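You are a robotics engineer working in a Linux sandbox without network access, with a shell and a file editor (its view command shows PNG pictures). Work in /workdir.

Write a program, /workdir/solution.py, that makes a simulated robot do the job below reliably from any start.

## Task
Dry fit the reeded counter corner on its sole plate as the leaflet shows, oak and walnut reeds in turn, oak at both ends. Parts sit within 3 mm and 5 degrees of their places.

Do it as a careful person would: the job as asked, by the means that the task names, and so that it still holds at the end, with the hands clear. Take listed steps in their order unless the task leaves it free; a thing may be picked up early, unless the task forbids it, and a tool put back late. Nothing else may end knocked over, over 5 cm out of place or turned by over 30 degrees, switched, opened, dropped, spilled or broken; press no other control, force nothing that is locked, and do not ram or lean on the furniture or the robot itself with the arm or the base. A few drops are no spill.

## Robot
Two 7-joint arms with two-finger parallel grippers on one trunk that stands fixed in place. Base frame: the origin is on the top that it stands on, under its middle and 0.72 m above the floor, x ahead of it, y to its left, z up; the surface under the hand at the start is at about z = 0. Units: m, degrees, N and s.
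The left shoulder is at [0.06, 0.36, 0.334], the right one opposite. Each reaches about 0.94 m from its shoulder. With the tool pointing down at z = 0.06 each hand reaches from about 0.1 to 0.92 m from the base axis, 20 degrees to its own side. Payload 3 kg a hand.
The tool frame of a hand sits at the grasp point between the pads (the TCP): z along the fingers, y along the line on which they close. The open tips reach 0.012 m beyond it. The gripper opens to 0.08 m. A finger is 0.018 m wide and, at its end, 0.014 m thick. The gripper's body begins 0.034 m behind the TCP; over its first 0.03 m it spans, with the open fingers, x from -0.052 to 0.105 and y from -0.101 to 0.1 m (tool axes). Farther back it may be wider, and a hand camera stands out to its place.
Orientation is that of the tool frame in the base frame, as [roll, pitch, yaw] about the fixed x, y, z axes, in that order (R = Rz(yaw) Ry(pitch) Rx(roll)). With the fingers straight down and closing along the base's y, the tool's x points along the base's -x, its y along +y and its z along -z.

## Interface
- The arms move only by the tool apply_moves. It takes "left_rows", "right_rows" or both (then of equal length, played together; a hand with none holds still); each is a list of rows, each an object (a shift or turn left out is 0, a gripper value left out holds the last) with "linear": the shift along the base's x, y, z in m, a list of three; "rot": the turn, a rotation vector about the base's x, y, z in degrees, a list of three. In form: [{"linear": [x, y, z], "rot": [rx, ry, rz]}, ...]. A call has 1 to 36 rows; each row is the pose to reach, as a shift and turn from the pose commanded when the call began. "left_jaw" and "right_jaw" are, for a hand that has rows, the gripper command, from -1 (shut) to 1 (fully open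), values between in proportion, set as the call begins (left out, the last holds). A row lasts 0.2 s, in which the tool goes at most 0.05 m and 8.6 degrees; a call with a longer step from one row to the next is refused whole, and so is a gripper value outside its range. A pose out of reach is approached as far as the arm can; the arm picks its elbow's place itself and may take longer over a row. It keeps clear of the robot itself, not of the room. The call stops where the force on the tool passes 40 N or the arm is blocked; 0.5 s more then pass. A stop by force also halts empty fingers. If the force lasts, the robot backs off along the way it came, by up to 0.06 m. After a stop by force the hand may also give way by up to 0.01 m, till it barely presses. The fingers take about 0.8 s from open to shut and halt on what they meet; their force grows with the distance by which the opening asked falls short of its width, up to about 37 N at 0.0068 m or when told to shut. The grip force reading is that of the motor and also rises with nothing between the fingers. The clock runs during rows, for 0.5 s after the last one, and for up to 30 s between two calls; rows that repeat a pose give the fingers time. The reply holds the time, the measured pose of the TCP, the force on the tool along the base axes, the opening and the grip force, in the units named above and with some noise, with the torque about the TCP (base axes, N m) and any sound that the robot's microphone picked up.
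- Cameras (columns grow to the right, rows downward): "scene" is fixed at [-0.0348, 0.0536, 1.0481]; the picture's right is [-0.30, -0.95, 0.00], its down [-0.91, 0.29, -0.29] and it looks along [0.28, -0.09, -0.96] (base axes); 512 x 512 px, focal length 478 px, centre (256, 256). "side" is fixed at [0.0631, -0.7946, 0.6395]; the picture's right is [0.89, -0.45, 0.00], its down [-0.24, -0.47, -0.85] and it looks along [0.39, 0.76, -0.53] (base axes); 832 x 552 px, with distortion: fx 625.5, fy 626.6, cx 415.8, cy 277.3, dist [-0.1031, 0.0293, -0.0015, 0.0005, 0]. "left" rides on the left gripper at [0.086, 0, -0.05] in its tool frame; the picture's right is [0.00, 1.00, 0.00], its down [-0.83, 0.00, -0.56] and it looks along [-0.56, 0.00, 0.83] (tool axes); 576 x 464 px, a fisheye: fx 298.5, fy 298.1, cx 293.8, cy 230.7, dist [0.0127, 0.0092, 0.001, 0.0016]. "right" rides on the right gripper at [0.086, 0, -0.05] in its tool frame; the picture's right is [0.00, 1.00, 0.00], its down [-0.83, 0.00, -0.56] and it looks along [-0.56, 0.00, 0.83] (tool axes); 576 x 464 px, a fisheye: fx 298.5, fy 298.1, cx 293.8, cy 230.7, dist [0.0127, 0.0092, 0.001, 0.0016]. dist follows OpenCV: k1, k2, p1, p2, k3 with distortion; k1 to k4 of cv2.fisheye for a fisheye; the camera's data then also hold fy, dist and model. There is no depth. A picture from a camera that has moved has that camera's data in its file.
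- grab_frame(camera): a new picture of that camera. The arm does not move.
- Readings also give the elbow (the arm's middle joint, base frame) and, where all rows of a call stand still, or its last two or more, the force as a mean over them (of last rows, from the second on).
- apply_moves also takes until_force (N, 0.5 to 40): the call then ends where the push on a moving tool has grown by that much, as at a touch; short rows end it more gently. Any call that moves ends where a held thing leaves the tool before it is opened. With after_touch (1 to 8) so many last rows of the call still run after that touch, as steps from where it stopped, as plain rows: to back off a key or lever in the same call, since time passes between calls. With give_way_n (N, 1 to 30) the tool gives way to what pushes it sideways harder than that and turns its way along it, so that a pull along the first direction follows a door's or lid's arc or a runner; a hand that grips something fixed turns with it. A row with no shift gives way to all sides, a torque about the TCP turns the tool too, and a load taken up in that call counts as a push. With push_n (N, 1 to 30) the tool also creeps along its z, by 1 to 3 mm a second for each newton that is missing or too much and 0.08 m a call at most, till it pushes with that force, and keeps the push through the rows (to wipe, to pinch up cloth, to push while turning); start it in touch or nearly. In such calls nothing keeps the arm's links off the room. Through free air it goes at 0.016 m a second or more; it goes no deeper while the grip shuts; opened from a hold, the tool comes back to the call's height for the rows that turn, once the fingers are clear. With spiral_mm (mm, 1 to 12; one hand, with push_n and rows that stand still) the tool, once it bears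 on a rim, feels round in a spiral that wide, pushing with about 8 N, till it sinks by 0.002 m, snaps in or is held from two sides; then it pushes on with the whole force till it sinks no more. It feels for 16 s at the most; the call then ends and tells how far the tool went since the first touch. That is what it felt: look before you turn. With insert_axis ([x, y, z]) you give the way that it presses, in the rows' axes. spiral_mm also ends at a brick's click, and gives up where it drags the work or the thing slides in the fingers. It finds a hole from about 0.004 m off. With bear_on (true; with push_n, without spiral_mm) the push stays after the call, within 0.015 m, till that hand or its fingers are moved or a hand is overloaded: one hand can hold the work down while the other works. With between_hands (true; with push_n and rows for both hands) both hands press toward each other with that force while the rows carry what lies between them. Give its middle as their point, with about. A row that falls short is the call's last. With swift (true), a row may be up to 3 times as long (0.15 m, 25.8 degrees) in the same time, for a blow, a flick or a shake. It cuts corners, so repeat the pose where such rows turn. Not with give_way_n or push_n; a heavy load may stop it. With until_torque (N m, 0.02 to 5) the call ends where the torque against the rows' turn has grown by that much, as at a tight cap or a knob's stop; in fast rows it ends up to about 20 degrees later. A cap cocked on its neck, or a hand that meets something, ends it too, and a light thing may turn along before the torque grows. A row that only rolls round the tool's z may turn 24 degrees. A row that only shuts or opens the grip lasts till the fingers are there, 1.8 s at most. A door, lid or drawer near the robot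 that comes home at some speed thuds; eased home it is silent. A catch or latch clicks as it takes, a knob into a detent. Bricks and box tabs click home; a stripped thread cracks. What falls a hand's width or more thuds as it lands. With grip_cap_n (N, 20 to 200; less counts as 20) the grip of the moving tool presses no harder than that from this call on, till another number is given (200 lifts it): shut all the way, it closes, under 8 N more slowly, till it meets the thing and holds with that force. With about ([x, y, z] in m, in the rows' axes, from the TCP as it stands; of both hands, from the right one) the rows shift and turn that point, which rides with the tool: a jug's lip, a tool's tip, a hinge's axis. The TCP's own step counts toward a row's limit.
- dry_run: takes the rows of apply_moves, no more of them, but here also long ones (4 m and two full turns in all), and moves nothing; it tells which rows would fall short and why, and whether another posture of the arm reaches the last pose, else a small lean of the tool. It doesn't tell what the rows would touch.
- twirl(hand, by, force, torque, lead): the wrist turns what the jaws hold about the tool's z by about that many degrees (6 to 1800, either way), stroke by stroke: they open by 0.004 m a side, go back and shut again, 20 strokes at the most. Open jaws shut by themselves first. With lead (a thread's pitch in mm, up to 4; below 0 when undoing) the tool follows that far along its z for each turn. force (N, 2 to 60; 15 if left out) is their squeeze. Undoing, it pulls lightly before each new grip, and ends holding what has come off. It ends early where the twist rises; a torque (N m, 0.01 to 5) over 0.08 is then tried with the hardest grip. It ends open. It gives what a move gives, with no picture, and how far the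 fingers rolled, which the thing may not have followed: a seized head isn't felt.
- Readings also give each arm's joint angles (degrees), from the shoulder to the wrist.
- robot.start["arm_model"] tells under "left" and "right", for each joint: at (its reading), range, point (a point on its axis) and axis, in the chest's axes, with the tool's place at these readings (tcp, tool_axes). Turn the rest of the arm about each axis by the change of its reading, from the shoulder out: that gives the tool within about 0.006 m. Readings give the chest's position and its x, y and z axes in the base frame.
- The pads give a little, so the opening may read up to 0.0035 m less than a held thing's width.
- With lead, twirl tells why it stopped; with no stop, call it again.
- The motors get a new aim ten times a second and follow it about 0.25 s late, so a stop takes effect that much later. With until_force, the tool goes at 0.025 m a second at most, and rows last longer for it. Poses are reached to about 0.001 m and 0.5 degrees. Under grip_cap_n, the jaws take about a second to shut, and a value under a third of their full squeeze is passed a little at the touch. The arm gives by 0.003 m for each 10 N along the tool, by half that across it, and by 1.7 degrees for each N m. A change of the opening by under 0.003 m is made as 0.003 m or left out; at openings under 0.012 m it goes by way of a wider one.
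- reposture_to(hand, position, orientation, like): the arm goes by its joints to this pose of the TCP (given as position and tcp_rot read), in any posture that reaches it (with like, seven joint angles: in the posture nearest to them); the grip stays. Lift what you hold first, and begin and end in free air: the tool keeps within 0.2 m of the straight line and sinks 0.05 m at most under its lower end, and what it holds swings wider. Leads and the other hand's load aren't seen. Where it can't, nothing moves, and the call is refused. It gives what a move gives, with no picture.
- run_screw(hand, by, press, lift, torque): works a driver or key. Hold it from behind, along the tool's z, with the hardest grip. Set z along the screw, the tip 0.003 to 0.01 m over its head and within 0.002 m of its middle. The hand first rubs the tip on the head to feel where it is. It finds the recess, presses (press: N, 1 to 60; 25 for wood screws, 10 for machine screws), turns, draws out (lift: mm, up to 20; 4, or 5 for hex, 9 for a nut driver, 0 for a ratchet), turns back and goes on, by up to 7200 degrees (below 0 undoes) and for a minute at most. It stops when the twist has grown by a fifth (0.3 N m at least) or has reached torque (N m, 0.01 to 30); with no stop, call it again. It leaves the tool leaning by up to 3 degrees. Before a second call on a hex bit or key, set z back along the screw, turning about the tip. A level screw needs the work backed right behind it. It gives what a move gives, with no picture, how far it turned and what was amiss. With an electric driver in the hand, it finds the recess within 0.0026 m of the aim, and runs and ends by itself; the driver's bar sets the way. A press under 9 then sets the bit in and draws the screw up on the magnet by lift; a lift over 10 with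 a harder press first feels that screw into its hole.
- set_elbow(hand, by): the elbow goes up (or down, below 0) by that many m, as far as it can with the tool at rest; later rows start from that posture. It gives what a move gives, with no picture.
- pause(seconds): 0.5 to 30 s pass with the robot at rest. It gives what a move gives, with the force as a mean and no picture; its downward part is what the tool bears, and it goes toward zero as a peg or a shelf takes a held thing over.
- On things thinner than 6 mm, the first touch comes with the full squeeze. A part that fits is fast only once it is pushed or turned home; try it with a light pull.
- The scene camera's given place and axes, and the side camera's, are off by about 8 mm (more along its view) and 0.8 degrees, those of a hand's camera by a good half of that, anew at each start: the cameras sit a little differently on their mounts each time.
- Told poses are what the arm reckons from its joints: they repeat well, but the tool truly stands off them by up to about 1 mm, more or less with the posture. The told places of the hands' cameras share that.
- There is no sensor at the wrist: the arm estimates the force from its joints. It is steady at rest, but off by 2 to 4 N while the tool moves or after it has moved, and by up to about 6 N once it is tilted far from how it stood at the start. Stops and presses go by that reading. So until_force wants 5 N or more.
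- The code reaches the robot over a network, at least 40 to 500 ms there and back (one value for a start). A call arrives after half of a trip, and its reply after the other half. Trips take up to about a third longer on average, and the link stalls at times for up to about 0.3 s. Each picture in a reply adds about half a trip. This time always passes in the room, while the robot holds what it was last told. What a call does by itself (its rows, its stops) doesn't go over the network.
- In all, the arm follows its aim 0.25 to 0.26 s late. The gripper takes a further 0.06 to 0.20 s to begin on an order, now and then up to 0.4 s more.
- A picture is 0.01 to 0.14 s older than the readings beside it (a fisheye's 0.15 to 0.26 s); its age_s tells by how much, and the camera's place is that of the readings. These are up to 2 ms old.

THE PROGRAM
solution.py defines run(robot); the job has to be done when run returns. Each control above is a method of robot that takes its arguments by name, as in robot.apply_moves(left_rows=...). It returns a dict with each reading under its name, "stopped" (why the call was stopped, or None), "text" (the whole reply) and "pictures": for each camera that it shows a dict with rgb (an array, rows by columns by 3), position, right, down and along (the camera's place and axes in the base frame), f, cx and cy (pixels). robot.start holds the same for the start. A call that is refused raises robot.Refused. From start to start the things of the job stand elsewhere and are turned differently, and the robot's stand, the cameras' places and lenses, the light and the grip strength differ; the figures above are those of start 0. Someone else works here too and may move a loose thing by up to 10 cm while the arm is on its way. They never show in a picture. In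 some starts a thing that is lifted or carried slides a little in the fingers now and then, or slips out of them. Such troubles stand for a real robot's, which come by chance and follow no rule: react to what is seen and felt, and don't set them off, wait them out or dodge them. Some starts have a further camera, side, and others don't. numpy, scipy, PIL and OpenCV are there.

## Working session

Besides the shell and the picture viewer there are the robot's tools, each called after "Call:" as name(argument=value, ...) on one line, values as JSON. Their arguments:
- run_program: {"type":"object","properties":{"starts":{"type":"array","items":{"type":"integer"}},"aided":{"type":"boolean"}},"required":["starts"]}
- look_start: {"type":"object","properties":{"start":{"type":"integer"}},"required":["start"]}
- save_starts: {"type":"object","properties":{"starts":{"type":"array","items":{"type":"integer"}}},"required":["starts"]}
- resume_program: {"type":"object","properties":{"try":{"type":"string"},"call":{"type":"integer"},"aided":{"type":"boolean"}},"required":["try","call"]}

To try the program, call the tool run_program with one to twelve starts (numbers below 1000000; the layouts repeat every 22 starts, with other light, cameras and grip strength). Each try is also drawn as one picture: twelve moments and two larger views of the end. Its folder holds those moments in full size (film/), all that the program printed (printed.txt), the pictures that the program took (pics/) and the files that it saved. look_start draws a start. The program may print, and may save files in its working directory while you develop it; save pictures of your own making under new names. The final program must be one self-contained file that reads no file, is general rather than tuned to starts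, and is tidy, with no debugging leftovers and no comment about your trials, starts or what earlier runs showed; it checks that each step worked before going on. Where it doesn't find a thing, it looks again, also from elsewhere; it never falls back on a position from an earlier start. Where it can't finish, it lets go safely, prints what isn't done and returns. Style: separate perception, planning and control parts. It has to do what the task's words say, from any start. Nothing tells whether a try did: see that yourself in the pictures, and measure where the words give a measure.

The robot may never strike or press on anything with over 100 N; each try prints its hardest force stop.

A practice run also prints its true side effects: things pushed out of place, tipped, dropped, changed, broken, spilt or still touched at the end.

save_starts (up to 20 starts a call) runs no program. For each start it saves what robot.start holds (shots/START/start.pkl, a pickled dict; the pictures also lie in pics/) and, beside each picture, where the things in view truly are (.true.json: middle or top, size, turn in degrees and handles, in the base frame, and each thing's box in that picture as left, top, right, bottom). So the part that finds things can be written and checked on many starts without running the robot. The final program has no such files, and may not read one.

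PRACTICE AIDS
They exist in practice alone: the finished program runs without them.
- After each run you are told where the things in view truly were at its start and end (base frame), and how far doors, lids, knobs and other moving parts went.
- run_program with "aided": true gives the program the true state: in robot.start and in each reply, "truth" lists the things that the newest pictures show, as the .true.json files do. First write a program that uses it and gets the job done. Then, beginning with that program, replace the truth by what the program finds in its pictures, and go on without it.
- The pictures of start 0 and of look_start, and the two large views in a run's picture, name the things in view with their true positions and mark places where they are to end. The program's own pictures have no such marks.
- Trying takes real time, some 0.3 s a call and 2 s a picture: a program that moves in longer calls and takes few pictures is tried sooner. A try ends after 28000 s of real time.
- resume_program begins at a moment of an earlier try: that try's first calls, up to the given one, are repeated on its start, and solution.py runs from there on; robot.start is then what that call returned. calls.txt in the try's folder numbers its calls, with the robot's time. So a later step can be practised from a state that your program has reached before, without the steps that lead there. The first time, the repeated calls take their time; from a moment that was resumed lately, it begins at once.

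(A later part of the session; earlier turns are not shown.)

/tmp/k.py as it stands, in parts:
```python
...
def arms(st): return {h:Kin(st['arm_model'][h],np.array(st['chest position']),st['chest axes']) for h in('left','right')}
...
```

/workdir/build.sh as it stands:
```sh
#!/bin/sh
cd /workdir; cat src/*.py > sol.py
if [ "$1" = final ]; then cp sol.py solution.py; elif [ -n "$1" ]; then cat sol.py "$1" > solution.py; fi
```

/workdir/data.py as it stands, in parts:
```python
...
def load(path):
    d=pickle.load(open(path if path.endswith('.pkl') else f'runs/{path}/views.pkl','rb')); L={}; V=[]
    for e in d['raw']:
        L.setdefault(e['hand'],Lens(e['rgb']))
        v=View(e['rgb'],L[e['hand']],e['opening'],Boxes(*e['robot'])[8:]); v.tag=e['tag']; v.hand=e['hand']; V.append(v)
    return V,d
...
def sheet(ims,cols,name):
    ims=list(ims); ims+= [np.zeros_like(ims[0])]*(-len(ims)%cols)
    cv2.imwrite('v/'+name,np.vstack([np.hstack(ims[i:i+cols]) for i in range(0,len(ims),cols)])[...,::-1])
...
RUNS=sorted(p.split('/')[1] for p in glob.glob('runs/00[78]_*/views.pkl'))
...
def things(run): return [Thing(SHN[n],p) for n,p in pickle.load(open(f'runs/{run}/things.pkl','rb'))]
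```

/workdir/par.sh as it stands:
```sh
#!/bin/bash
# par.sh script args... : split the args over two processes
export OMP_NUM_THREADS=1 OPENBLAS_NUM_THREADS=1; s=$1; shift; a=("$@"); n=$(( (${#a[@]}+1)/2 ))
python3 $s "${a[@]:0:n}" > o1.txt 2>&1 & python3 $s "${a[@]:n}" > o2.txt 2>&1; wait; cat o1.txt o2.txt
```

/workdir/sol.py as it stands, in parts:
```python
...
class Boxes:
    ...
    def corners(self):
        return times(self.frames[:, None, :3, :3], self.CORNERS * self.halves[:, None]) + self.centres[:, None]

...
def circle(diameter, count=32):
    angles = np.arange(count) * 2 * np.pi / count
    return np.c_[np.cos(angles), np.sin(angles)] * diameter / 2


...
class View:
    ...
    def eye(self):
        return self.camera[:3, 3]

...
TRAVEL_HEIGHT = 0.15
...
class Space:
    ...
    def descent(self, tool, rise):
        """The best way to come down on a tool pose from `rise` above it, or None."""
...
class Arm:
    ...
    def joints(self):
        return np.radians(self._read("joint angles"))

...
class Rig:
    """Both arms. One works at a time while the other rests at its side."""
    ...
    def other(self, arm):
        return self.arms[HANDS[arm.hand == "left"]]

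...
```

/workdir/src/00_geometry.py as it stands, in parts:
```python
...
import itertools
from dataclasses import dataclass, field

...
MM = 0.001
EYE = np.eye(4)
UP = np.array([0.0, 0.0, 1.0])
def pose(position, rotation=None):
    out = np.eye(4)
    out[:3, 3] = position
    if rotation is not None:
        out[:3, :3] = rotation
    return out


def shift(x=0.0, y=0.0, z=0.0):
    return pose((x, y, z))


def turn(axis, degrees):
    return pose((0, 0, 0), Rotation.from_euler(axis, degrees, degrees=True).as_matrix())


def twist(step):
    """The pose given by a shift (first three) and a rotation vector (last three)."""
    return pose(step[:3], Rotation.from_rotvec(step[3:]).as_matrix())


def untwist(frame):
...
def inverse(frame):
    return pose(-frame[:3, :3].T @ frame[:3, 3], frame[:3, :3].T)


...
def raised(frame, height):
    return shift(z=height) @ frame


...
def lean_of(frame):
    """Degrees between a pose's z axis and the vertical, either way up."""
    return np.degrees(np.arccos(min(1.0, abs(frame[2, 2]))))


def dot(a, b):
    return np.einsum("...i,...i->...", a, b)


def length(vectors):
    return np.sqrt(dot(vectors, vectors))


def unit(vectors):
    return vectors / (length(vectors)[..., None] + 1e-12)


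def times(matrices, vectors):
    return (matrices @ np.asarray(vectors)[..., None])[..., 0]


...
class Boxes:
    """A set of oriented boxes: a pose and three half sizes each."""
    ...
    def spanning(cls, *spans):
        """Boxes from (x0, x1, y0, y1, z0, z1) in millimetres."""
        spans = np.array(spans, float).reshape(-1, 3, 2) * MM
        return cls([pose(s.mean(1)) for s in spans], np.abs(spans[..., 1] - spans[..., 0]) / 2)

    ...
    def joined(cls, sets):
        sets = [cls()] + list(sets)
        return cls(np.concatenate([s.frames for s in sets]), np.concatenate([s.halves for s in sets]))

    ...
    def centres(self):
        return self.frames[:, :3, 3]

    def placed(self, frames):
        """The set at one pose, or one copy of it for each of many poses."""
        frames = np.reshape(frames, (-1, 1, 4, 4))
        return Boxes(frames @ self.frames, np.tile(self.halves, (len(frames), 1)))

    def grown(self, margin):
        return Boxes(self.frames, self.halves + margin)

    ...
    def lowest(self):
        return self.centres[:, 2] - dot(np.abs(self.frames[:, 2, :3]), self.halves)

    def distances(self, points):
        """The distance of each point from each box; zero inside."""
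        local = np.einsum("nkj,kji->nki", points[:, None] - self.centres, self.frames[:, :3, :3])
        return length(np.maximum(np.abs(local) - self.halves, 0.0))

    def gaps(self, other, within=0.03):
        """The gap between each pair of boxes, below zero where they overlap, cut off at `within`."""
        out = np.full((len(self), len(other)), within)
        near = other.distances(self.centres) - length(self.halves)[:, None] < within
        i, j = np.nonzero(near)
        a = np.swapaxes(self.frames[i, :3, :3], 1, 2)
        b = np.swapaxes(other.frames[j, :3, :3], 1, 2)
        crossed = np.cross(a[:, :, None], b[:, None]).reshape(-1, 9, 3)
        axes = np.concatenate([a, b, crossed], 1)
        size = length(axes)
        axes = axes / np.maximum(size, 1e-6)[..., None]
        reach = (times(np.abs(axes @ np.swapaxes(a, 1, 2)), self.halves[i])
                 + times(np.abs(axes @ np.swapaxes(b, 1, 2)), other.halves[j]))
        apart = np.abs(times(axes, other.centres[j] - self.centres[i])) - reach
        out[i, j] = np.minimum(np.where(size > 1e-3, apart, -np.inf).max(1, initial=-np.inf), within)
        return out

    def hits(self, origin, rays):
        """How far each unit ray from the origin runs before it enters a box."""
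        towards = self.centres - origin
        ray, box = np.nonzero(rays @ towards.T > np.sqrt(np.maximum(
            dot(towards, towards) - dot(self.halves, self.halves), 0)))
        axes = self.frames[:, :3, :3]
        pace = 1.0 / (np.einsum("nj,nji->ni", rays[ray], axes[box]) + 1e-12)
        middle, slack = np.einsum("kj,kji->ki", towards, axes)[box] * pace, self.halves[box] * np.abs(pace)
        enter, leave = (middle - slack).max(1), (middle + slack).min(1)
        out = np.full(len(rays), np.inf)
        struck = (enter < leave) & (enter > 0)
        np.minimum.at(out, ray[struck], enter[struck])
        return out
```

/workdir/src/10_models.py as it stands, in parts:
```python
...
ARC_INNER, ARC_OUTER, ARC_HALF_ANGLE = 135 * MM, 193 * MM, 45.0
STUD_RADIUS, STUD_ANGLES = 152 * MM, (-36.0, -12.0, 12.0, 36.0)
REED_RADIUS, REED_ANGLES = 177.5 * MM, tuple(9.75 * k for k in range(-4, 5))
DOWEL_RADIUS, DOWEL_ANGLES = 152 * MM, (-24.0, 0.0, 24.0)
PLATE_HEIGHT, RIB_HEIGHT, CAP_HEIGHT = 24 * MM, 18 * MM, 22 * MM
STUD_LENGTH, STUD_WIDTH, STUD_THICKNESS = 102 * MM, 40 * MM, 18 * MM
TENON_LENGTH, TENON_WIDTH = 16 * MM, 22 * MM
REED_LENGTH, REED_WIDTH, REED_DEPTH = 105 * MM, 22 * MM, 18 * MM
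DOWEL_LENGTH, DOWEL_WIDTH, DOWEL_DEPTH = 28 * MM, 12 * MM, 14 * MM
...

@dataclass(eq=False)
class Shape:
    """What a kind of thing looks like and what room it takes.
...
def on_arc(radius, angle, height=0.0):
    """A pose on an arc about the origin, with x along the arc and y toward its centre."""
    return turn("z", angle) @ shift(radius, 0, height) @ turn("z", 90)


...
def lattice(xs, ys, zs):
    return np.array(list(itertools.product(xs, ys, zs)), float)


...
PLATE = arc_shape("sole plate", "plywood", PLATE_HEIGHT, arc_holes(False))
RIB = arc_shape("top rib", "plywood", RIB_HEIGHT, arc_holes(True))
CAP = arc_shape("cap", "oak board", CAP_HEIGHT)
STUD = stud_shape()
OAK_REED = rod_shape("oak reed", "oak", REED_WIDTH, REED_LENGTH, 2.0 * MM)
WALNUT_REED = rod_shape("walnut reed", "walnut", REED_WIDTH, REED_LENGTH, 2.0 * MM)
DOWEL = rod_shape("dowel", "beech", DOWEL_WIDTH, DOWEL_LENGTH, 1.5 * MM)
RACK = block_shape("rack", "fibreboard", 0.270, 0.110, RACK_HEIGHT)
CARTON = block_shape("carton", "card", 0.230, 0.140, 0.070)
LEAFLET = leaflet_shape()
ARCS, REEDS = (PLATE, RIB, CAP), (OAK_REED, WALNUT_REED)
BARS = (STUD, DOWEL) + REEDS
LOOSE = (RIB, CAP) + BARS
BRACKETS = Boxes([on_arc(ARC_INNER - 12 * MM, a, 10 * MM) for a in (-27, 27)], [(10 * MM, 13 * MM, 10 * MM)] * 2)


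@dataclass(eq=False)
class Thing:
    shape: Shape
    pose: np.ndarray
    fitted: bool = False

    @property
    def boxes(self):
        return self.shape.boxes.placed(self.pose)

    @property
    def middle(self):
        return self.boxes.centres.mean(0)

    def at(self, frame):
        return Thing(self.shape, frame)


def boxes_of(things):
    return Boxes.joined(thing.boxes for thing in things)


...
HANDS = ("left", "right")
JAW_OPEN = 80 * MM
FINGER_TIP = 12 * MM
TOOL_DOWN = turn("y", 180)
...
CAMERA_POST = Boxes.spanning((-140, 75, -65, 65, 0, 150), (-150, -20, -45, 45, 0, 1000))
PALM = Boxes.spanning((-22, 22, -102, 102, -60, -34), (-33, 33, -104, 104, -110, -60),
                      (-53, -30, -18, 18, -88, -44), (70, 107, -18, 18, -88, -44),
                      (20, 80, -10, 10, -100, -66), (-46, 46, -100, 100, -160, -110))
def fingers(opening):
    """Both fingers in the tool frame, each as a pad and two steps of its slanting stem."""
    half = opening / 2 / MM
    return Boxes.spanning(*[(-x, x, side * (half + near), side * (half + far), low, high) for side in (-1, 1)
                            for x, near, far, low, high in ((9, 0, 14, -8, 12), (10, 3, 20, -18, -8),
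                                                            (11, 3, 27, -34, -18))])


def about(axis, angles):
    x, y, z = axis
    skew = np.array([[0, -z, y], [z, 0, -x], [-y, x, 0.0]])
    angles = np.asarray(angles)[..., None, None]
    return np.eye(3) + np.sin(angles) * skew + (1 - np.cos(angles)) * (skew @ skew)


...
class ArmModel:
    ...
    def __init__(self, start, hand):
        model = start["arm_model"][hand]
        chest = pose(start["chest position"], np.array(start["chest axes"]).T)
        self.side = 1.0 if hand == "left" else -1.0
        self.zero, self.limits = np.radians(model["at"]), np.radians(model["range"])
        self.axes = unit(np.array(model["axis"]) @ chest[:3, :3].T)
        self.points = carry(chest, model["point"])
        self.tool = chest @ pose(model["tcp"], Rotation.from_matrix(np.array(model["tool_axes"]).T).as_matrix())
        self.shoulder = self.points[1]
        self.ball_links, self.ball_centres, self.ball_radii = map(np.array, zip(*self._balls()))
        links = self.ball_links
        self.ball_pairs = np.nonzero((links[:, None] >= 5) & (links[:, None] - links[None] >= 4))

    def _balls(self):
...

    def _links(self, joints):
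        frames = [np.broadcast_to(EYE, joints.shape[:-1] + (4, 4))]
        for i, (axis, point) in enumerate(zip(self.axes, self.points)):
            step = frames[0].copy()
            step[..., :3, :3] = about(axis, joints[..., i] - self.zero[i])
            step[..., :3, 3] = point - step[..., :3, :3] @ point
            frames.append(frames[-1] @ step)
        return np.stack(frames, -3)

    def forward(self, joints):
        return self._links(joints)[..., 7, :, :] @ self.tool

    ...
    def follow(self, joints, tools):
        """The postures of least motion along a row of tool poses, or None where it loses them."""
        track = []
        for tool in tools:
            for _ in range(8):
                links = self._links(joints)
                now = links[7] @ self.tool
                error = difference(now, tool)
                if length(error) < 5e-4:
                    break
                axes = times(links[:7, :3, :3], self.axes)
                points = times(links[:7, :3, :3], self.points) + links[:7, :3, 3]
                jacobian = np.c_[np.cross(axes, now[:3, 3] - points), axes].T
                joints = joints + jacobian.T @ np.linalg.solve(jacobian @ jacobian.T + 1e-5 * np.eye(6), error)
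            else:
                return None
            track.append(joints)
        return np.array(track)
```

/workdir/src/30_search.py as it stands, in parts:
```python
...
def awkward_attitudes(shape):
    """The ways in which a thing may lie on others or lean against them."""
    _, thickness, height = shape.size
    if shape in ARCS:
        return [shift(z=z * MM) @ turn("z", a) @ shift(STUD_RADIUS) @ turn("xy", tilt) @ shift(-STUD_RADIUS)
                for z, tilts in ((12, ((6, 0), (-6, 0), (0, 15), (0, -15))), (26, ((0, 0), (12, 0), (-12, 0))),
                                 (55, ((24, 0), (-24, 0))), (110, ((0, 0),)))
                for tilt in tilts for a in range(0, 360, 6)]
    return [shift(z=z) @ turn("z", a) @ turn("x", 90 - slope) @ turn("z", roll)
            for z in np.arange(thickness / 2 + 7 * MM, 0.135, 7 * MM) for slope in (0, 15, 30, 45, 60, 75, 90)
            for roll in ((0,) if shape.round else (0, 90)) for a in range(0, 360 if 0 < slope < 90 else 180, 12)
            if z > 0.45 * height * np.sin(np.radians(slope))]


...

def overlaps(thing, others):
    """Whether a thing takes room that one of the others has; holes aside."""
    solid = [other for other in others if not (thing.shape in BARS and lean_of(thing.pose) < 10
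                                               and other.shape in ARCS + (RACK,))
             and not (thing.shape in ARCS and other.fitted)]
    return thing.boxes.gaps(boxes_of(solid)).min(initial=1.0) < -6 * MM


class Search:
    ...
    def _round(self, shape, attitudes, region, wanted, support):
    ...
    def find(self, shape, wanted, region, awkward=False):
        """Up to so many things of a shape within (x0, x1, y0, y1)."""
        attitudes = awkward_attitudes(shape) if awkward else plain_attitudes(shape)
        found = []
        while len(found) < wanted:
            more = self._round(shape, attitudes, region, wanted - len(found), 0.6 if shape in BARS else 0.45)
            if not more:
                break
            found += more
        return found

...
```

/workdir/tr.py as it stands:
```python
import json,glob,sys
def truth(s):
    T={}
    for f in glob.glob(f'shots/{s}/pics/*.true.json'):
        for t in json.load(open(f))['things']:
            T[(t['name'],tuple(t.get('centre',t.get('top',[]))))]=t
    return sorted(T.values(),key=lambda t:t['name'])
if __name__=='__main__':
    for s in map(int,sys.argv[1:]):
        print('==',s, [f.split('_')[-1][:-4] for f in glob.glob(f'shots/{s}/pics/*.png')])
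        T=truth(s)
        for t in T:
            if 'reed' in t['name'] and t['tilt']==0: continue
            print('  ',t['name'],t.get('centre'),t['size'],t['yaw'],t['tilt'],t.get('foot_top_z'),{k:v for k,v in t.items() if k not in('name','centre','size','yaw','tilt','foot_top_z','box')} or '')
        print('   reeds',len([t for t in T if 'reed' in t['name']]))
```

```bash
cd /workdir; rm runs/*/cal.pkl; timeout 570 ./par.sh t9.py 007_start1 007_start0 008_start12 008_start14 008_start18 008_start20
```

```text
007_start1 left 0.98 [234.586 200.475  12.   ] 179.4
007_start1 right 0.97 [234.686 201.425  12.   ] -180.0
007_start1 10s |leaf 1/1 8s|cart 2/2 2s|rack 2/2 2s|top  1/1 2s|cap 1/1 2s|oak  5/5 16s|waln 4/4 11s|stud 4/4 28s|dowe 3/3 16s
     leaflet sup 0.68 err 0 lean 0 [0.609 0.227 0.132]; rack sup 0.72 err 0 lean 0 [ 0.388 -0.076  0.013]; top rib sup 0.95 err 3 lean 0 [0.143 0.607 0.009]; walnut reed sup 0.78 err 2 lean 0 [0.389 0.504 0.059]; stud sup 0.86 err 5 lean 90 [ 0.535 -0.063  0.024]; stud sup 0.73 err 2 lean 0 [0.293 0.038 0.051]; stud sup 0.76 err 1 lean 0 [ 0.399 -0.252  0.052]; stud sup 0.71 err 2 lean 2 [0.487 0.194 0.052]; dowel sup 0.88 err 77 lean 2 [ 0.482 -0.144  0.017]; dowel sup 0.79 err 4 lean 2 [ 0.474 -0.221  0.017]; dowel sup 0.76 err 33 lean 0 [ 0.445 -0.21   0.014]; 
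007_start0 left 0.99 [283.988  49.982  12.   ] -179.97
007_start0 right 0.98 [284.623  49.363  12.   ] 179.93
007_start0 12s |leaf 1/1 9s|cart 2/2 2s|rack 2/2 2s|top  1/1 3s|cap 1/1 4s|oak  5/5 11s|waln 4/4 8s|stud 3/4 35s|dowe 3/3 4s|AWK stud 1/1 34s
     stud sup 0.85 err 1 lean 88 [ 0.308 -0.127  0.032]; 
008_start12 left 0.98 [234.617  -0.732  12.   ] -179.96
008_start12 right 0.99 [235.621  -0.615  12.   ] 179.98
008_start12 17s |leaf 1/1 12s|cart 2/2 2s|rack 2/2 2s|top  1/1 3s|cap 1/1 3s|oak  5/5 17s|waln 4/4 11s|stud 4/4 12s|dowe 3/3 4s
     leaflet sup 0.76 err 0 lean 0 [0.6   0.039 0.132]; 
008_start14 left 1.00 [ 285.24  -151.038   12.   ] -179.96
008_start14 right 0.99 [ 285.615 -150.467   12.   ] 179.98
008_start14 11s |leaf 1/1 9s|cart 2/2 2s|rack 2/2 3s|top  1/1 2s|cap 1/1 2s|oak  5/5 14s|waln 4/4 11s|stud 4/4 14s|dowe 3/3 6s
     
008_start18 left 0.99 [284.423  -0.278  12.   ] -179.98
008_start18 right 0.98 [284.772  -0.05   12.   ] 179.97
008_start18 15s |leaf 1/1 9s|cart 2/2 2s|rack 2/2 2s|top  1/1 2s|cap 1/1 2s|oak  5/5 11s|waln 4/4 11s|stud 4/4 12s|dowe 3/3 4s
     leaflet sup 0.73 err 0 lean 0 [0.623 0.06  0.132]; 
008_start20 left 0.99 [ 284.987 -148.492   12.   ] -179.89
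008_start20 right 0.99 [ 284.505 -149.583   12.   ] 179.97
008_start20 13s |leaf 0/1 9s|cart 2/2 2s|rack 2/2 3s|top  1/1 2s|cap 1/1 2s|oak  5/5 23s|waln 4/4 20s|stud 4/4 17s|dowe 3/3 6s
     
```

```bash
cd /workdir; python3 - <<'EOF'
import re
p='src/00_geometry.py'; s=open(p).read()
old=s[s.index("    def gaps(self, other, within=0.03):"):s.index("    def hits(self, origin, rays):")]
new='''    def _parting_axes(self, other, pairs):
        """For pairs of boxes: the axes that might part them, and their offset and joint extent along each."""
        i, j = np.nonzero(pairs)
        a = np.swapaxes(self.frames[i, :3, :3], 1, 2)
        b = np.swapaxes(other.frames[j, :3, :3], 1, 2)
        axes = np.concatenate([a, b, np.cross(a[:, :, None], b[:, None]).reshape(-1, 9, 3)], 1)
        axes = np.where(length(axes)[..., None] > 1e-3, unit(axes), UP)
        extent = (times(np.abs(axes @ np.swapaxes(a, 1, 2)), self.halves[i])
                  + times(np.abs(axes @ np.swapaxes(b, 1, 2)), other.halves[j]))
        return axes, times(axes, other.centres[j] - self.centres[i]), extent

    def gap(self, other, within=0.03):
        """The least gap between two sets, below zero where they overlap, cut off at `within`."""
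        _, offset, extent = self._parting_axes(
            other, other.distances(self.centres) - length(self.halves)[:, None] < within)
        return (np.abs(offset) - extent).max(1).min(initial=within)

    def landing(self, other, berth):
        """How far above its place the set, let down from high up, meets the bench or comes within a berth
        to the side of the other boxes. Below zero where it could go on."""
        apart = length(other.centres[:, :2] - self.centres[:, None, :2])
        axes, offset, extent = self._parting_axes(
            other, apart < length(self.halves)[:, None] + length(other.halves) + berth)
        slope = np.where(np.abs(axes[..., 2]) < 1e-9, 1e-9, axes[..., 2])
        middle, slack = offset / slope, (extent + berth * length(axes[..., :2])) / np.abs(slope)
        low, high = (middle - slack).max(1), (middle + slack).min(1)
        return high[low < high].max(initial=-self.lowest().min())

'''
s=s.replace(old,new).replace("from dataclasses import dataclass, field","from dataclasses import dataclass")
open(p,'w').write(s)

p='src/30_search.py'; s=open(p).read()
s=s.replace("thing.boxes.gaps(boxes_of(solid)).min(initial=1.0) < -6 * MM","thing.boxes.gap(boxes_of(solid)) < -6 * MM")
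s=s.replace("and not (thing.shape in ARCS and other.fitted)]","and not (thing.shape in ARCS and other.slot)]")
s=s.replace("""            more = self._round(shape, attitudes, region, wanted - len(found), 0.6 if shape in BARS else 0.45)
""","""            more = self._round(shape, attitudes, region, wanted - len(found), least_support(shape))
""")
s=s.replace('''def overlaps(thing, others):''','''def least_support(shape):
    """The share of its edges that must be borne out for a thing to count as seen."""
    return 0.6 if shape in BARS else 0.25 if shape is LEAFLET else 0.45


def overlaps(thing, others):''')
open(p,'w').write(s)

p='src/10_models.py'; s=open(p).read()
old=s[s.index("@dataclass(eq=False)\nclass Thing:"):s.index("    @property\n    def boxes(self):")]
new='''STOCK = {LEAFLET: 1, CARTON: 2, RACK: 2, RIB: 1, CAP: 1, OAK_REED: 5, WALNUT_REED: 4, STUD: 4, DOWEL: 3}


@dataclass(eq=False)
class Slot:
    """A part's place, in the sole plate's frame.

    The part begins to go in at `entry` above its place and may be let go at `drop` above it.
    `guide` is the arc whose holes show the way.
    """
    shape: Shape
    place: np.ndarray
    entry: float
    drop: float
    guide: Shape


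def leaflet_steps():
    rib_foot = PLATE_HEIGHT + STUD_LENGTH - 2 * TENON_LENGTH
    rib_top, reed_foot = rib_foot + RIB_HEIGHT, PLATE_HEIGHT - REED_DEPTH
    studs = [Slot(STUD, on_arc(STUD_RADIUS, a, (PLATE_HEIGHT + rib_foot) / 2), TENON_LENGTH, 7 * MM, PLATE)
             for a in sorted(STUD_ANGLES, key=abs, reverse=True)]
    oak, walnut = ([Slot(shape, on_arc(REED_RADIUS, a, reed_foot + REED_LENGTH / 2), rib_top - reed_foot, 50 * MM, RIB)
                    for a in REED_ANGLES[first::2]] for first, shape in enumerate(REEDS))
    dowels = [Slot(DOWEL, on_arc(DOWEL_RADIUS, a, rib_top - DOWEL_DEPTH + DOWEL_LENGTH / 2), DOWEL_DEPTH, 8 * MM, RIB)
              for a in DOWEL_ANGLES]
    return (studs + [Slot(RIB, shift(z=rib_foot), TENON_LENGTH, 5 * MM, PLATE)] + oak + walnut + dowels
            + [Slot(CAP, shift(z=rib_top), DOWEL_LENGTH - DOWEL_DEPTH, 5 * MM, RIB)])


SLOTS = leaflet_steps()


@dataclass(eq=False)
class Thing:
    """A thing at a pose, and the slot that it has been fitted to, if any."""
    shape: Shape
    pose: np.ndarray
    slot: Slot = None

'''
s=s.replace(old,new).replace("BRACKETS = Boxes([on_arc(ARC_INNER - 12 * MM, a, 10 * MM) for a in (-27, 27)], [(10 * MM, 13 * MM, 10 * MM)] * 2)\n\n\nSTOCK","BRACKETS = Boxes([on_arc(ARC_INNER - 12 * MM, a, 10 * MM) for a in (-27, 27)], [(10 * MM, 13 * MM, 10 * MM)] * 2)\nSTOCK")
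open(p,'w').write(s)
EOF
cat > src/35_room.py <<'EOF'
# =============================================================================
# Planning: the room
# =============================================================================

UNSEEN = Boxes.spanning((-150, 1000, -900, 900, 0, 130), (450, 1000, -900, 900, 0, 310))
SIDES = Boxes.spanning((-500, 1500, 880, 1000, 0, 1500), (-500, 1500, -1000, -880, 0, 1500))
BERTHS = {LEAFLET: 6 * MM, CARTON: 3 * MM}


class Room:
    """What stands where, as far as it is known. A thing in a hand is not part of it."""

    def __init__(self, things=(), surveyed=False):
        self.things = list(things)
        self.surveyed = surveyed

    def of(self, shape):
        return [thing for thing in self.things if thing.shape is shape]

    @property
    def plate(self):
        return self.of(PLATE)[0]

    def loose(self):
        return [thing for thing in self.things if thing.shape in LOOSE and not thing.slot]

    def others(self, *things):
        return [thing for thing in self.things if thing not in things]

    def without(self, *things):
        return Room(self.others(*things), self.surveyed)

    def lacking(self, shape):
        return STOCK[shape] - len(self.of(shape))

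    def bench(self, border=0.0):
        """The bench top as (x0, x1, y0, y1); the sole plate is fixed half way along it."""
        middle = self.plate.middle[1]
        return (-0.1 + border, 0.75 - border, middle - 0.62 + border, middle + 0.62 - border)

    def open_slots(self):
        filled = [thing.slot for thing in self.things]
        return [slot for slot in SLOTS if slot not in filled]

    def next_slots(self):
        """The open slots of the leaflet's present step."""
        slots = self.open_slots()
        return [slot for slot in slots if slot.shape is slots[0].shape]

    def seated(self, slot):
        return Thing(slot.shape, self.plate.pose @ slot.place, slot)

    def when_due(self, shape):
        """The room as it will be when the last part of a shape is to be fetched."""
        slots = self.open_slots()
        before = slots[:max(k for k, slot in enumerate(slots) if slot.shape is shape)]
        used = [thing for thing in self.loose() if thing.shape in {slot.shape for slot in before} - {shape}]
        return Room(self.others(*used) + [self.seated(slot) for slot in before], self.surveyed)

    def obstacles(self):
        """Boxes about everything, with more room about what is known less well."""
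        sets = [CAMERA_POST] + [thing.boxes.grown(BERTHS.get(thing.shape, 0.0)) for thing in self.things]
        if self.of(PLATE):
            sets += [BRACKETS.placed(self.plate.pose), SIDES.placed(shift(y=self.plate.middle[1]))]
        if not self.surveyed:
            sets.append(UNSEEN[:1])
        if not self.of(LEAFLET):
            sets.append(UNSEEN[1:].placed(shift(x=0.04 * self.surveyed)))
        return Boxes.joined(sets)


EOF
cat > src/50_transfer.py <<'EOF'
# =============================================================================
# Planning: taking and placing
# =============================================================================

# How far from its end a bar is held, each with its cost: upright, and lying.
UPRIGHT_DEPTHS = {STUD: ((22, 0), (3, 3)), OAK_REED: ((2, 0),), WALNUT_REED: ((2, 0),), DOWEL: ((0, 0),)}
LYING_DEPTHS = {STUD: ((28, 0), (40, 1), (51, 2), (7, 3), (70, 5)), DOWEL: ((5, 0), (9, 1), (14, 2)),
                **dict.fromkeys(REEDS, ((12, 0), (25, 1), (40, 2), (55, 3), (80, 5)))}
# Ways to come down with open jaws, the roomiest first: the gap to the thing, the berth to others, the cost.
APPROACHES = ((10 * MM, 6 * MM, 0.0), (6 * MM, 4 * MM, 0.6), (4 * MM, 2 * MM, 1.8), (2.5 * MM, 0.7 * MM, 4.5))
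PAD_HALF_WIDTH = 9 * MM


@dataclass
class Grip:
    """Where the tool takes a thing. `load` is the thing in the tool's frame, with z toward the end that is to be up."""
    tool: np.ndarray
    load: Thing
    width: float
    cost: float


@dataclass
class Pick:
    thing: Thing
    grip: Grip
    opening: float
    cost: float
    hand: str = None
    reach: Reach = None


@dataclass
class Placing:
    """`goal` is the thing as it is to end up."""
    goal: Thing
    opening: float
    reach: Reach
    cost: float


def pad_reach(degrees):
    """How far the pads stand out from the TCP along a direction that is so many degrees off the fingers'."""
    return FINGER_TIP * abs(np.cos(np.radians(degrees))) + PAD_HALF_WIDTH * abs(np.sin(np.radians(degrees)))


def arc_grips(thing):
    for angle, spin, lean in itertools.product(range(-35, 36, 5), (0, 180), (0, 15, -15, 30, -30)):
        spot = on_arc((ARC_INNER + ARC_OUTER) / 2, angle, 2 * MM + pad_reach(lean))
        tool = spot @ turn("z", spin) @ turn("y", lean) @ TOOL_DOWN
        yield Grip(thing.pose @ tool, thing.at(inverse(tool)), ARC_OUTER - ARC_INNER,
                   (angle / 11) ** 2 + abs(lean) / 8)


def bar_holds(shape, upright, breadth):
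    """Places of the tool on a bar that is so broad along x, the jaws closing along y, each with its cost."""
    if upright:
        for (depth, cost), lean, offset in itertools.product(
                UPRIGHT_DEPTHS[shape], (0, 15, -15, 30, -30, 45, -45), (0, 3, -3, 5, -5)):
            yield offset * MM, depth * MM, lean, cost + abs(lean) / 8 + offset ** 2 / 7
    else:
        for (depth, cost), lean in itertools.product(LYING_DEPTHS[shape], range(-90, 91, 15)):
            offset = np.sign(lean) * max(0.0, pad_reach(90 - lean) + 1.5 * MM - breadth / 2)
            yield offset, depth * MM, lean, cost + abs(lean) / 30


def bar_grips(thing):
    shape, upright = thing.shape, lean_of(thing.pose) < 20
    for frame in (thing.pose, thing.pose @ turn("x", 180)):
        level = np.degrees(np.arctan2(frame[2, 1], frame[2, 0]))
        for spin in (0, 90, 180, 270) if not shape.round else range(0, 360, 15) if upright else (level, level + 180):
            sideways = not shape.round and spin % 180 > 0
            breadth, width = shape.size[1::-1] if sideways else shape.size[:2]
            spun = frame @ turn("z", spin)
            for offset, depth, lean, cost in bar_holds(shape, upright, breadth):
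                hold = shift(offset, 0, shape.size[2] / 2 - depth) @ turn("y", lean) @ TOOL_DOWN
                tool = spun @ hold
                on_tenon = sideways and depth < TENON_LENGTH
                if tool[2, 2] < -0.65 and abs(tool[2, 1]) < 0.6:
                    yield Grip(tool, thing.at(inverse(hold) @ turn("z", 90 * sideways)),
                               TENON_WIDTH if on_tenon else width, cost + 1.5 * (sideways and upright))


def shortfall(tool, load, width, opening, berth, obstacles):
    """How far above a tool pose the hand has to stop, with its jaws on the load as well as open."""
    own = load.boxes.placed(tool)
    return 0.8 * MM + max(PALM.placed(tool).landing(obstacles + own, berth + 3 * MM) + 3 * MM,
                          (fingers(width) + fingers(opening)).placed(tool).landing(obstacles, berth),
                          fingers(opening).placed(tool).landing(own.grown(-0.5 * MM), 0.0))


def rise_for(tool, load):
    """How far the tool has to go up for the hand and its load to clear what stands on the bench."""
    return max(30 * MM, TRAVEL_HEIGHT - (PALM + fingers(JAW_OPEN) + load.boxes).placed(tool).lowest().min())


def picks(room, thing):
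    """The ways in which a hand has room to take a thing, the best first."""
    rest = room.without(thing)
    obstacles = rest.obstacles()
    bored = ARCS + (RACK,) if thing.shape in BARS and lean_of(thing.pose) < 10 else ()
    above = [other for other in rest.things if other.shape not in bored and not (other.slot and thing.shape in ARCS)]
    if thing.boxes.grown(-3 * MM).landing(boxes_of(above), 0.0) > 4 * MM:
        return
    grips = list(arc_grips(thing) if thing.shape in ARCS else bar_grips(thing))
    queue = sorted((grip.cost, k, 0) for k, grip in enumerate(grips))
    while queue:
        cost, k, level = heapq.heappop(queue)
        grip, (gap, berth, _) = grips[k], APPROACHES[level]
        opening = min(JAW_OPEN, grip.width + 2 * gap)
        if shortfall(grip.tool, grip.load, grip.width, opening, berth, obstacles) <= 0:
            yield Pick(thing, grip, opening, cost)
        elif level + 1 < len(APPROACHES):
            heapq.heappush(queue, (grip.cost + APPROACHES[level + 1][2], k, level + 1))


def slot_goals(room, slots):
    """For each slot that nothing loose lies over, the part in it in each of its equal turns."""
    clutter = boxes_of(room.loose())
    for slot in slots:
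        part = room.seated(slot)
        turns = (0,) if slot.shape in ARCS else range(0, 360, 30 if slot.shape.round else 180)
        if part.boxes.landing(clutter, 2 * MM) <= 0:
            yield [Thing(slot.shape, part.pose @ turn("z", a), slot) for a in turns]


def bench_goals(room, load, lying):
    """For each of the roomiest spots of the bench, the load set down there in many turns."""
    shape = load.shape
    x0, x1, y0, y1 = room.bench(0.16)
    obstacles = (room.obstacles() + boxes_of(room.seated(slot) for slot in SLOTS))
    spots = lattice(np.arange(0.2, x1, 0.02), np.arange(y0, y1, 0.02), [0.02])
    clear = obstacles.distances(spots).min(1)
    tall = obstacles.distances(spots + 0.07 * UP).min(1)
    merit = np.minimum(clear, 0.09) + np.minimum(tall, 0.14) - 0.12 * length(spots - (0.42, 0, 0))
    attitude = shift(-STUD_RADIUS) if shape in ARCS else EYE
    if lying:
        closing = 0 if shape.round or abs(load.pose[1, 1]) > 0.7 else 90
        attitudes = [turn("y", side) @ turn("z", closing) for side in (90, -90)]
    else:
        attitudes = [attitude]
    chosen = []
    for spot in spots[np.argsort(-merit)[:400]]:
        if len(chosen) < 8 and all(length(spot - other) > 0.06 for other in chosen):
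            chosen.append(spot)
            goals = [Thing(shape, pose(spot) @ turn("z", a) @ b) for a in range(0, 360, 30) for b in attitudes]
            goals = [goal.at(raised(goal.pose, -goal.boxes.lowest().min())) for goal in goals]
            yield [goal for goal in goals if goal.boxes.landing(obstacles, 25 * MM) < 1 * MM]


class Planner:
    """Chooses which part to move next, by which hand and grip, and where to."""

    def __init__(self, room, space_for):
        self.room, self.space_for = room, space_for

    def placing(self, hand, load, width, goal_sets, room=None):
        """The best way to set a load down, within the first set of goals that offers one."""
        obstacles = (room or self.room).obstacles()
        space = self.space_for(hand, obstacles)
        for goals in goal_sets:
            options = []
            for goal in goals:
                tool = goal.pose @ inverse(load.pose)
                for gap, berth, cost in APPROACHES[1:3] if tool[2, 2] < 0.1 else ():
                    opening = min(JAW_OPEN, width + 2 * gap)
                    short = max(0.0, shortfall(tool, load, width, opening, berth, obstacles))
                    if short <= (goal.slot.drop if goal.slot else 0.0):
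                        tool = raised(tool, short)
                        reach = space.descent(tool, rise_for(tool, load))
                        if reach:
                            options.append(Placing(goal, opening, reach, cost + reach.cost + short / 0.01))
                        break
            if options:
                return min(options, key=lambda option: option.cost)
        return None

    def _pick(self, room, thing, goals_for, busy):
        """The best pick of a thing that allows one of the goals."""
        rest = room.without(thing)
        spaces = {hand: self.space_for(hand, rest.obstacles()) for hand in HANDS}
        best, least, placings = None, np.inf, {}
        for pick in picks(room, thing):
            if best and pick.cost > min(best.cost + 1.9, least):
                break
            grip = pick.grip
            for hand, space in spaces.items():
                key = (hand, grip.load.pose.round(4).tobytes())
                reach = placings.get(key, True) and space.descent(grip.tool, rise_for(grip.tool, grip.load))
                if reach and key not in placings:
                    placings[key] = self.placing(hand, grip.load, grip.width, goals_for(rest, grip.load), rest)
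                if reach and placings[key]:
                    total = pick.cost + reach.cost + placings[key].cost + 0.5 * (hand != busy)
                    if total < least:
                        best, least = Pick(thing, grip, pick.opening, pick.cost, hand, reach), total
        return best

    def _to_slot(self, room, thing, busy):
        slots = [slot for slot in room.open_slots() if slot.shape is thing.shape]
        return self._pick(room, thing, lambda rest, load: slot_goals(rest, slots), busy)

    def _to_bench(self, thing, busy):
        for lying in (False, True)[:1 + (thing.shape in BARS)]:
            pick = self._pick(self.room, thing, lambda rest, load: bench_goals(rest, load, lying), busy)
            if pick:
                return pick
        return None

    def _will_be_shut_in(self, thing):
        """Whether the growing corner will leave too little room to take a thing that lies close to it."""
        gap = thing.boxes.gap(self.room.plate.boxes, 0.15)
        if gap >= 0.15 or thing.shape is self.room.next_slots()[0].shape:
            return False
        later = self.room.when_due(thing.shape)
        if gap < 8 * MM:
            return True
        spaces = [self.space_for(hand, later.without(thing).obstacles()) for hand in HANDS]
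        easy = itertools.takewhile(lambda pick: pick.cost < 2.5, picks(later, thing))
        return not any(space.descent(pick.grip.tool, rise_for(pick.grip.tool, pick.grip.load))
                       for pick in easy for space in spaces)

    def next_pick(self, busy):
        """What to take next and whether it goes straight to its slot. `busy` is the hand that is at work."""
        room = self.room
        for thing in room.loose():
            pick = self._will_be_shut_in(thing) and self._to_bench(thing, busy)
            if pick:
                return pick, False
        due = [thing for thing in room.loose() if thing.shape is room.next_slots()[0].shape]
        due.sort(key=lambda thing: thing.boxes.gap(room.plate.boxes, 0.6) - (lean_of(thing.pose) > 20))
        for thing in due:
            pick = self._to_slot(room, thing, busy)
            if pick:
                return pick, True
        for thing in due + self._in_the_way(due):
            pick = self._to_bench(thing, busy)
            if pick:
                return pick, False
        return None, False

    def _in_the_way(self, due):
        """Loose things that lie by the parts that are due or by the sole plate, the nearest first."""
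        wanted = boxes_of(due + [self.room.plate])
        gaps = {thing: thing.boxes.gap(wanted, 0.1) for thing in self.room.loose() if thing not in due}
        return sorted((thing for thing in gaps if due and gaps[thing] < 0.1), key=gaps.get)


EOF
./build.sh
cat > t13.py <<'EOF'
from data import *
def setup(run):
    V,d=load(run); room=Room(things(run),True)
    class R: start=d['start']
    rig=Rig(R,room)
    for h,a in rig.arms.items(): a.readings[f'{h}_joint angles']=np.degrees(rig.rests[h])
    return room,rig,Planner(room,lambda h,o:rig.space(rig.arms[h],o))
if __name__=='__main__':
  for run in sys.argv[1:] or RUNS:
    room,rig,P=setup(run); busy='left'; line=run+': '; T0=time.time()
    for n in range(30):
        if not room.open_slots(): break
        t0=time.time(); pick,direct=P.next_pick(busy)
        if not pick: line+='STUCK '+room.next_slots()[0].shape.name; break
        room.things.remove(pick.thing); g=pick.grip
        if direct: pl=P.placing(pick.hand,g.load,g.width,slot_goals(room,room.next_slots()))
        else: pl=P.placing(pick.hand,g.load,g.width,itertools.chain(bench_goals(room,g.load,False),bench_goals(room,g.load,True)))
        room.things.append(pl.goal); busy=pick.hand
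        line+='%s%s:%s %.1f/%.1f/%.1f%s%s | '%('' if direct else 'PARK ',pick.thing.shape.name[:4],busy[0],pick.cost,pick.reach.cost,pl.cost,' %.0fs'%(time.time()-t0) if time.time()-t0>4 else '','' if direct else pl.goal.middle.round(2))
    print(line,'%.0fs'%(time.time()-T0),flush=True)
EOF
timeout 550 ./par.sh t13.py 007_start0 007_start19 008_start11 008_start12
```

```text
(no output)
```

```bash
cd /workdir; cat o1.txt o2.txt; pkill -f t13.py; cat > /tmp/p.py <<'EOF'
import sys; sys.path.insert(0,'/workdir')
from t13 import *
import cProfile,pstats,signal
room,rig,P=setup('007_start19')
def h(*a): raise KeyboardInterrupt
signal.signal(signal.SIGALRM,h); signal.alarm(40)
pr=cProfile.Profile()
try: pr.runcall(P.next_pick,'left')
except KeyboardInterrupt: 
    import traceback; traceback.print_exc()
pstats.Stats(pr).sort_stats('cumtime').print_stats(18)
EOF
OMP_NUM_THREADS=1 python3 /tmp/p.py 2>&1 | cut -c1-150 | tail -60
```

```text
         1484458 function calls (1484261 primitive calls) in 8.409 seconds

   Ordered by: cumulative time
   List reduced from 227 to 18 due to restriction <18>

   ncalls  tottime  percall  cumtime  percall filename:lineno(function)
        1    0.005    0.005    8.415    8.415 /workdir/sol.py:1539(next_pick)
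        1    0.000    0.000    6.443    6.443 /workdir/sol.py:1515(_to_slot)
        1    0.002    0.002    6.442    6.442 /workdir/sol.py:1495(_pick)
       40    0.012    0.000    4.872    0.122 /workdir/sol.py:1257(descent)
       30    0.009    0.000    2.416    0.081 /workdir/sol.py:1414(picks)
      114    0.015    0.000    2.268    0.020 /workdir/sol.py:1214(link_gap)
      472    0.026    0.000    2.061    0.004 /workdir/sol.py:1401(shortfall)
      114    0.055    0.000    1.977    0.017 /workdir/sol.py:1206(_ball_gaps)
       18    0.001    0.000    1.962    0.109 /workdir/sol.py:1526(_will_be_shut_in)
      101    0.090    0.001    1.946    0.019 /workdir/sol.py:581(follow)
1802/1605    0.005    0.000    1.932    0.001 {built-in method builtins.any}
    17490    1.921    0.000    1.921    0.000 {built-in method numpy._core._multiarray_umath.c_einsum}
       13    0.000    0.000    1.918    0.148 /workdir/sol.py:1536(<genexpr>)
      250    0.160    0.001    1.859    0.007 /workdir/sol.py:151(distances)
       14    0.005    0.000    1.491    0.106 /workdir/sol.py:1474(placing)
     1475    0.178    0.000    1.425    0.001 /workdir/sol.py:173(landing)
     4286    0.205    0.000    1.198    0.000 /workdir/sol.py:1384(bar_grips)
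```

```bash
cd /workdir; python3 - <<'EOF'
p='src/00_geometry.py'; s=open(p).read()
s=s.replace('''        local = np.einsum("nkj,kji->nki", points[:, None] - self.centres, self.frames[:, :3, :3])
        return length(np.maximum(np.abs(local) - self.halves, 0.0))
''','''        squares = 0.0
        for axis, half in zip(self.frames[:, :3, :3].T, self.halves.T):
            squares = squares + np.maximum(np.abs(points @ axis - dot(axis.T, self.centres)) - half, 0.0) ** 2
        return np.sqrt(squares)
''')
open(p,'w').write(s)
p='src/10_models.py'; s=open(p).read()
old=s[s.index("    def _links(self, joints):"):s.index("    def forward(self, joints):")]
new='''    def _links(self, joints):
        angles = (joints - self.zero)[..., None, None]
        steps = EYE + np.sin(angles) * self.screws + (1 - np.cos(angles)) * (self.screws @ self.screws)
        frames = [np.broadcast_to(EYE, joints.shape[:-1] + (4, 4))]
        for i in range(7):
            frames.append(frames[-1] @ steps[..., i, :, :])
        return np.stack(frames, -3)

'''
s=s.replace(old,new)
s=s.replace('''        self.shoulder = self.points[1]
''','''        self.shoulder = self.points[1]
        self.screws = np.zeros((7, 4, 4))
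        self.screws[:, :3, :3] = [skew_of(axis) for axis in self.axes]
        self.screws[:, :3, 3] = np.cross(self.points, self.axes)
''')
s=s.replace('''def about(axis, angles):
    x, y, z = axis
    skew = np.array([[0, -z, y], [z, 0, -x], [-y, x, 0.0]])
    angles = np.asarray(angles)[..., None, None]
''','''def skew_of(axis):
    x, y, z = axis
    return np.array([[0, -z, y], [z, 0, -x], [-y, x, 0.0]])


def about(axis, angles):
    skew, angles = skew_of(axis), np.asarray(angles)[..., None, None]
''')
s=s.replace("if length(error) < 5e-4:","if length(error) < 2e-4:")
open(p,'w').write(s)
p='src/00_geometry.py'; s=open(p).read()
s=s.replace('''def turn(axis, degrees):
    return pose((0, 0, 0), Rotation.from_euler(axis, degrees, degrees=True).as_matrix())
''','''def turn(axis, degrees):
    """A turn about "x", "y" or "z"."""
    a, b = {"x": (1, 2), "y": (2, 0), "z": (0, 1)}[axis]
    out = np.eye(4)
    out[a, a] = out[b, b] = np.cos(np.radians(degrees))
    out[b, a] = np.sin(np.radians(degrees))
    out[a, b] = -out[b, a]
    return out
''')
open(p,'w').write(s)
p='src/30_search.py'; s=open(p).read()
s=s.replace('''shift(STUD_RADIUS) @ turn("xy", tilt) @ shift(-STUD_RADIUS)
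''','''shift(STUD_RADIUS) @ turn("y", pitch) @ turn("x", roll)
                @ shift(-STUD_RADIUS)
''').replace("for tilt in tilts for a in","for roll, pitch in tilts for a in")
open(p,'w').write(s)
p='t13.py'; s=open(p).read()
s=s.replace("    print(line,'%.0fs'","        print(line,end='',flush=True); line=''\n    print(line,'%.0fs'")
open(p,'w').write(s)
EOF
grep -n 'turn("[a-z][a-z]' src/*.py; ./build.sh; OMP_NUM_THREADS=1 python3 /tmp/p.py 2>&1 | cut -c1-150 | tail -25;  timeout 300 ./par.sh t13.py 007_start0 007_start19; cat o1.txt o2.txt >/dev/null
```

```text
   Ordered by: cumulative time
   List reduced from 224 to 18 due to restriction <18>

   ncalls  tottime  percall  cumtime  percall filename:lineno(function)
        1    0.005    0.005    5.458    5.458 /workdir/sol.py:1553(next_pick)
        1    0.000    0.000    4.269    4.269 /workdir/sol.py:1529(_to_slot)
        1    0.001    0.001    4.269    4.269 /workdir/sol.py:1509(_pick)
       40    0.013    0.000    2.434    0.061 /workdir/sol.py:1271(descent)
      472    0.026    0.000    2.066    0.004 /workdir/sol.py:1415(shortfall)
       30    0.008    0.000    1.919    0.064 /workdir/sol.py:1428(picks)
     1475    0.178    0.000    1.427    0.001 /workdir/sol.py:181(landing)
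      101    0.087    0.001    1.376    0.014 /workdir/sol.py:594(follow)
       14    0.005    0.000    1.257    0.090 /workdir/sol.py:1488(placing)
       18    0.001    0.000    1.179    0.065 /workdir/sol.py:1540(_will_be_shut_in)
1851/1653    0.005    0.000    1.154    0.001 {built-in method builtins.any}
       13    0.000    0.000    1.139    0.088 /workdir/sol.py:1550(<genexpr>)
     1497    0.312    0.000    0.977    0.001 /workdir/sol.py:164(_parting_axes)
     4286    0.174    0.000    0.718    0.000 /workdir/sol.py:1398(bar_grips)
     1260    0.205    0.000    0.698    0.001 /workdir/sol.py:71(difference)
       40    0.004    0.000    0.596    0.015 /workdir/sol.py:1250(_ranked)
       40    0.071    0.002    0.518    0.013 /workdir/sol.py:569(postures)
```

```bash
cd /workdir; cat o1.txt; echo; cat o2.txt; pkill -f t13.py; uptime
```

```text
007_start0: PARK dowe:l 0.0/0.4/1.6 67s[0.38 0.49 0.01] | stud:l 1.5/0.4/1.3 8s | stud:r 0.0/0.2/0.9 5s | stud:r 0.0/0.2/0.9 | stud:r 0.0/0.2/0.9 4s | top :r 0.8/0.4/0.8 5s | oak :r 0.0/0.2/2.4 19s | oak :r 0.0/0.3/2.4 20s | oak :r 0.0/0.3/2.4 20s | oak :r 0.0/0.3/2.5 20s | oak :r 0.0/0.4/2.8 20s | waln:r 0.0/0.3/2.4 20s | waln:r 0.0/0.2/2.4 19s | waln:r 0.0/0.3/2.4 17s | waln:l 0.0/0.2/2.4 19s | dowe:l 0.0/0.8/1.9 6s | dowe:l 0.0/0.9/1.2 12s | dowe:r 0.0/0.2/0.9 5s | cap:l 0.0/0.7/1.3 |  295s

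007_start19: stud:r 6.3/1.5/2.4 8s | stud:l 1.3/0.6/0.8 10s | PARK dowe:l 0.0/0.3/0.9 22s[ 0.5  -0.13  0.01] | stud:l 5.0/0.4/10.3 4s | PARK oak :l 0.0/0.2/0.8 17s[ 0.44 -0.07  0.05] | PARK oak :l 0.0/0.2/0.8 17s[ 0.44 -0.07  0.05] | PARK oak :l 0.0/0.2/0.8 16s[ 0.44 -0.07  0.05] | PARK oak :l 0.0/0.2/0.8 16s[ 0.44 -0.07  0.05] | PARK oak :l 0.0/0.2/0.8 17s[ 0.44 -0.07  0.05] | PARK oak :l 0.0/0.2/0.8 17s[ 0.44 -0.07  0.05] | PARK oak :l 0.0/0.2/0.8 17s[ 0.44 -0.07  0.05] | PARK oak :l 0.0/0.2/0.8 17s[ 0.44 -0.07  0.05] | PARK oak :l 0.0/0.2/0.8 17s[ 0.44 -0.07  0.05] | PARK oak :l 0.0/0.2/0.8 17s[ 0.44 -0.07  0.05] | PARK oak :l 0.0/0.2/0.8 17s[ 0.44 -0.07  0.05] | PARK oak :l 0.0/0.2/0.8 14s[ 0.44 -0.07  0.05] | PARK oak :l 0.0/0.2/0.8 13s[ 0.44 -0.07  0.05] | PARK oak :l 0.0/0.2/0.8 14s[ 0.44 -0.07  0.05] | PARK oak :l 0.0/0.2/0.8 14s[ 0.44 -0.07  0.05] | PARK oak :l 0.0/0.2/0.8 12s[ 0.44 -0.07  0.05] |  09:10:34 up  2:20,  0 users,  load average: 1.84, 1.84, 1.54
```

```bash
cd /workdir; cat >> data.py <<'EOF'
def topview(things,extra=(),size=1100,y0=None):
    im=np.full((int(size*.72),size,3),235,np.uint8); y0=[t for t in things if t.shape is PLATE][0].middle[1]; k=size/1.3
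    def px(p): return np.c_[(y0+.65-p[:,1])*k,(.8-p[:,0])*k].astype(np.int32)
    C={'stud':(0,150,0),'dowel':(255,0,255),'oak reed':(200,160,0),'walnut reed':(120,0,0),'cap':(180,100,0),'top rib':(0,0,255)}
    for B,c in [(t.boxes,C.get(t.shape.name,(90,90,90))) for t in things]+[(CAMERA_POST,(0,0,0))]+[(e,(255,0,0)) for e in extra]:
        for q in B.corners(): cv2.polylines(im,[cv2.convexHull(px(q))],True,c,1,cv2.LINE_AA)
    for s in (1,-1): cv2.circle(im,tuple(px(np.array([[.06,.36*s]]))[0]),int(.068*k),(0,0,0))
    return im
EOF
python3 -c "
from data import *
sheet([topview(things(r),size=800) for r in ('007_start19','008_start11','008_start12','008_start18')],2,'a.png')
for t in things('007_start19'):
    if t.shape is STUD: print(t.middle,lean_of(t.pose),t.pose[2,:3])
"
```

```text
[ 0.552 -0.63   0.009] 89.99999999999508 [-0.  1. -0.]
[ 0.431 -0.034  0.009] 89.99999999998111 [0. 1. 0.]
[ 0.245 -0.288  0.051] 0.0 [0. 0. 1.]
[ 0.35  -0.315  0.02 ] 89.99999999997169 [ 1.  0. -0.]
```

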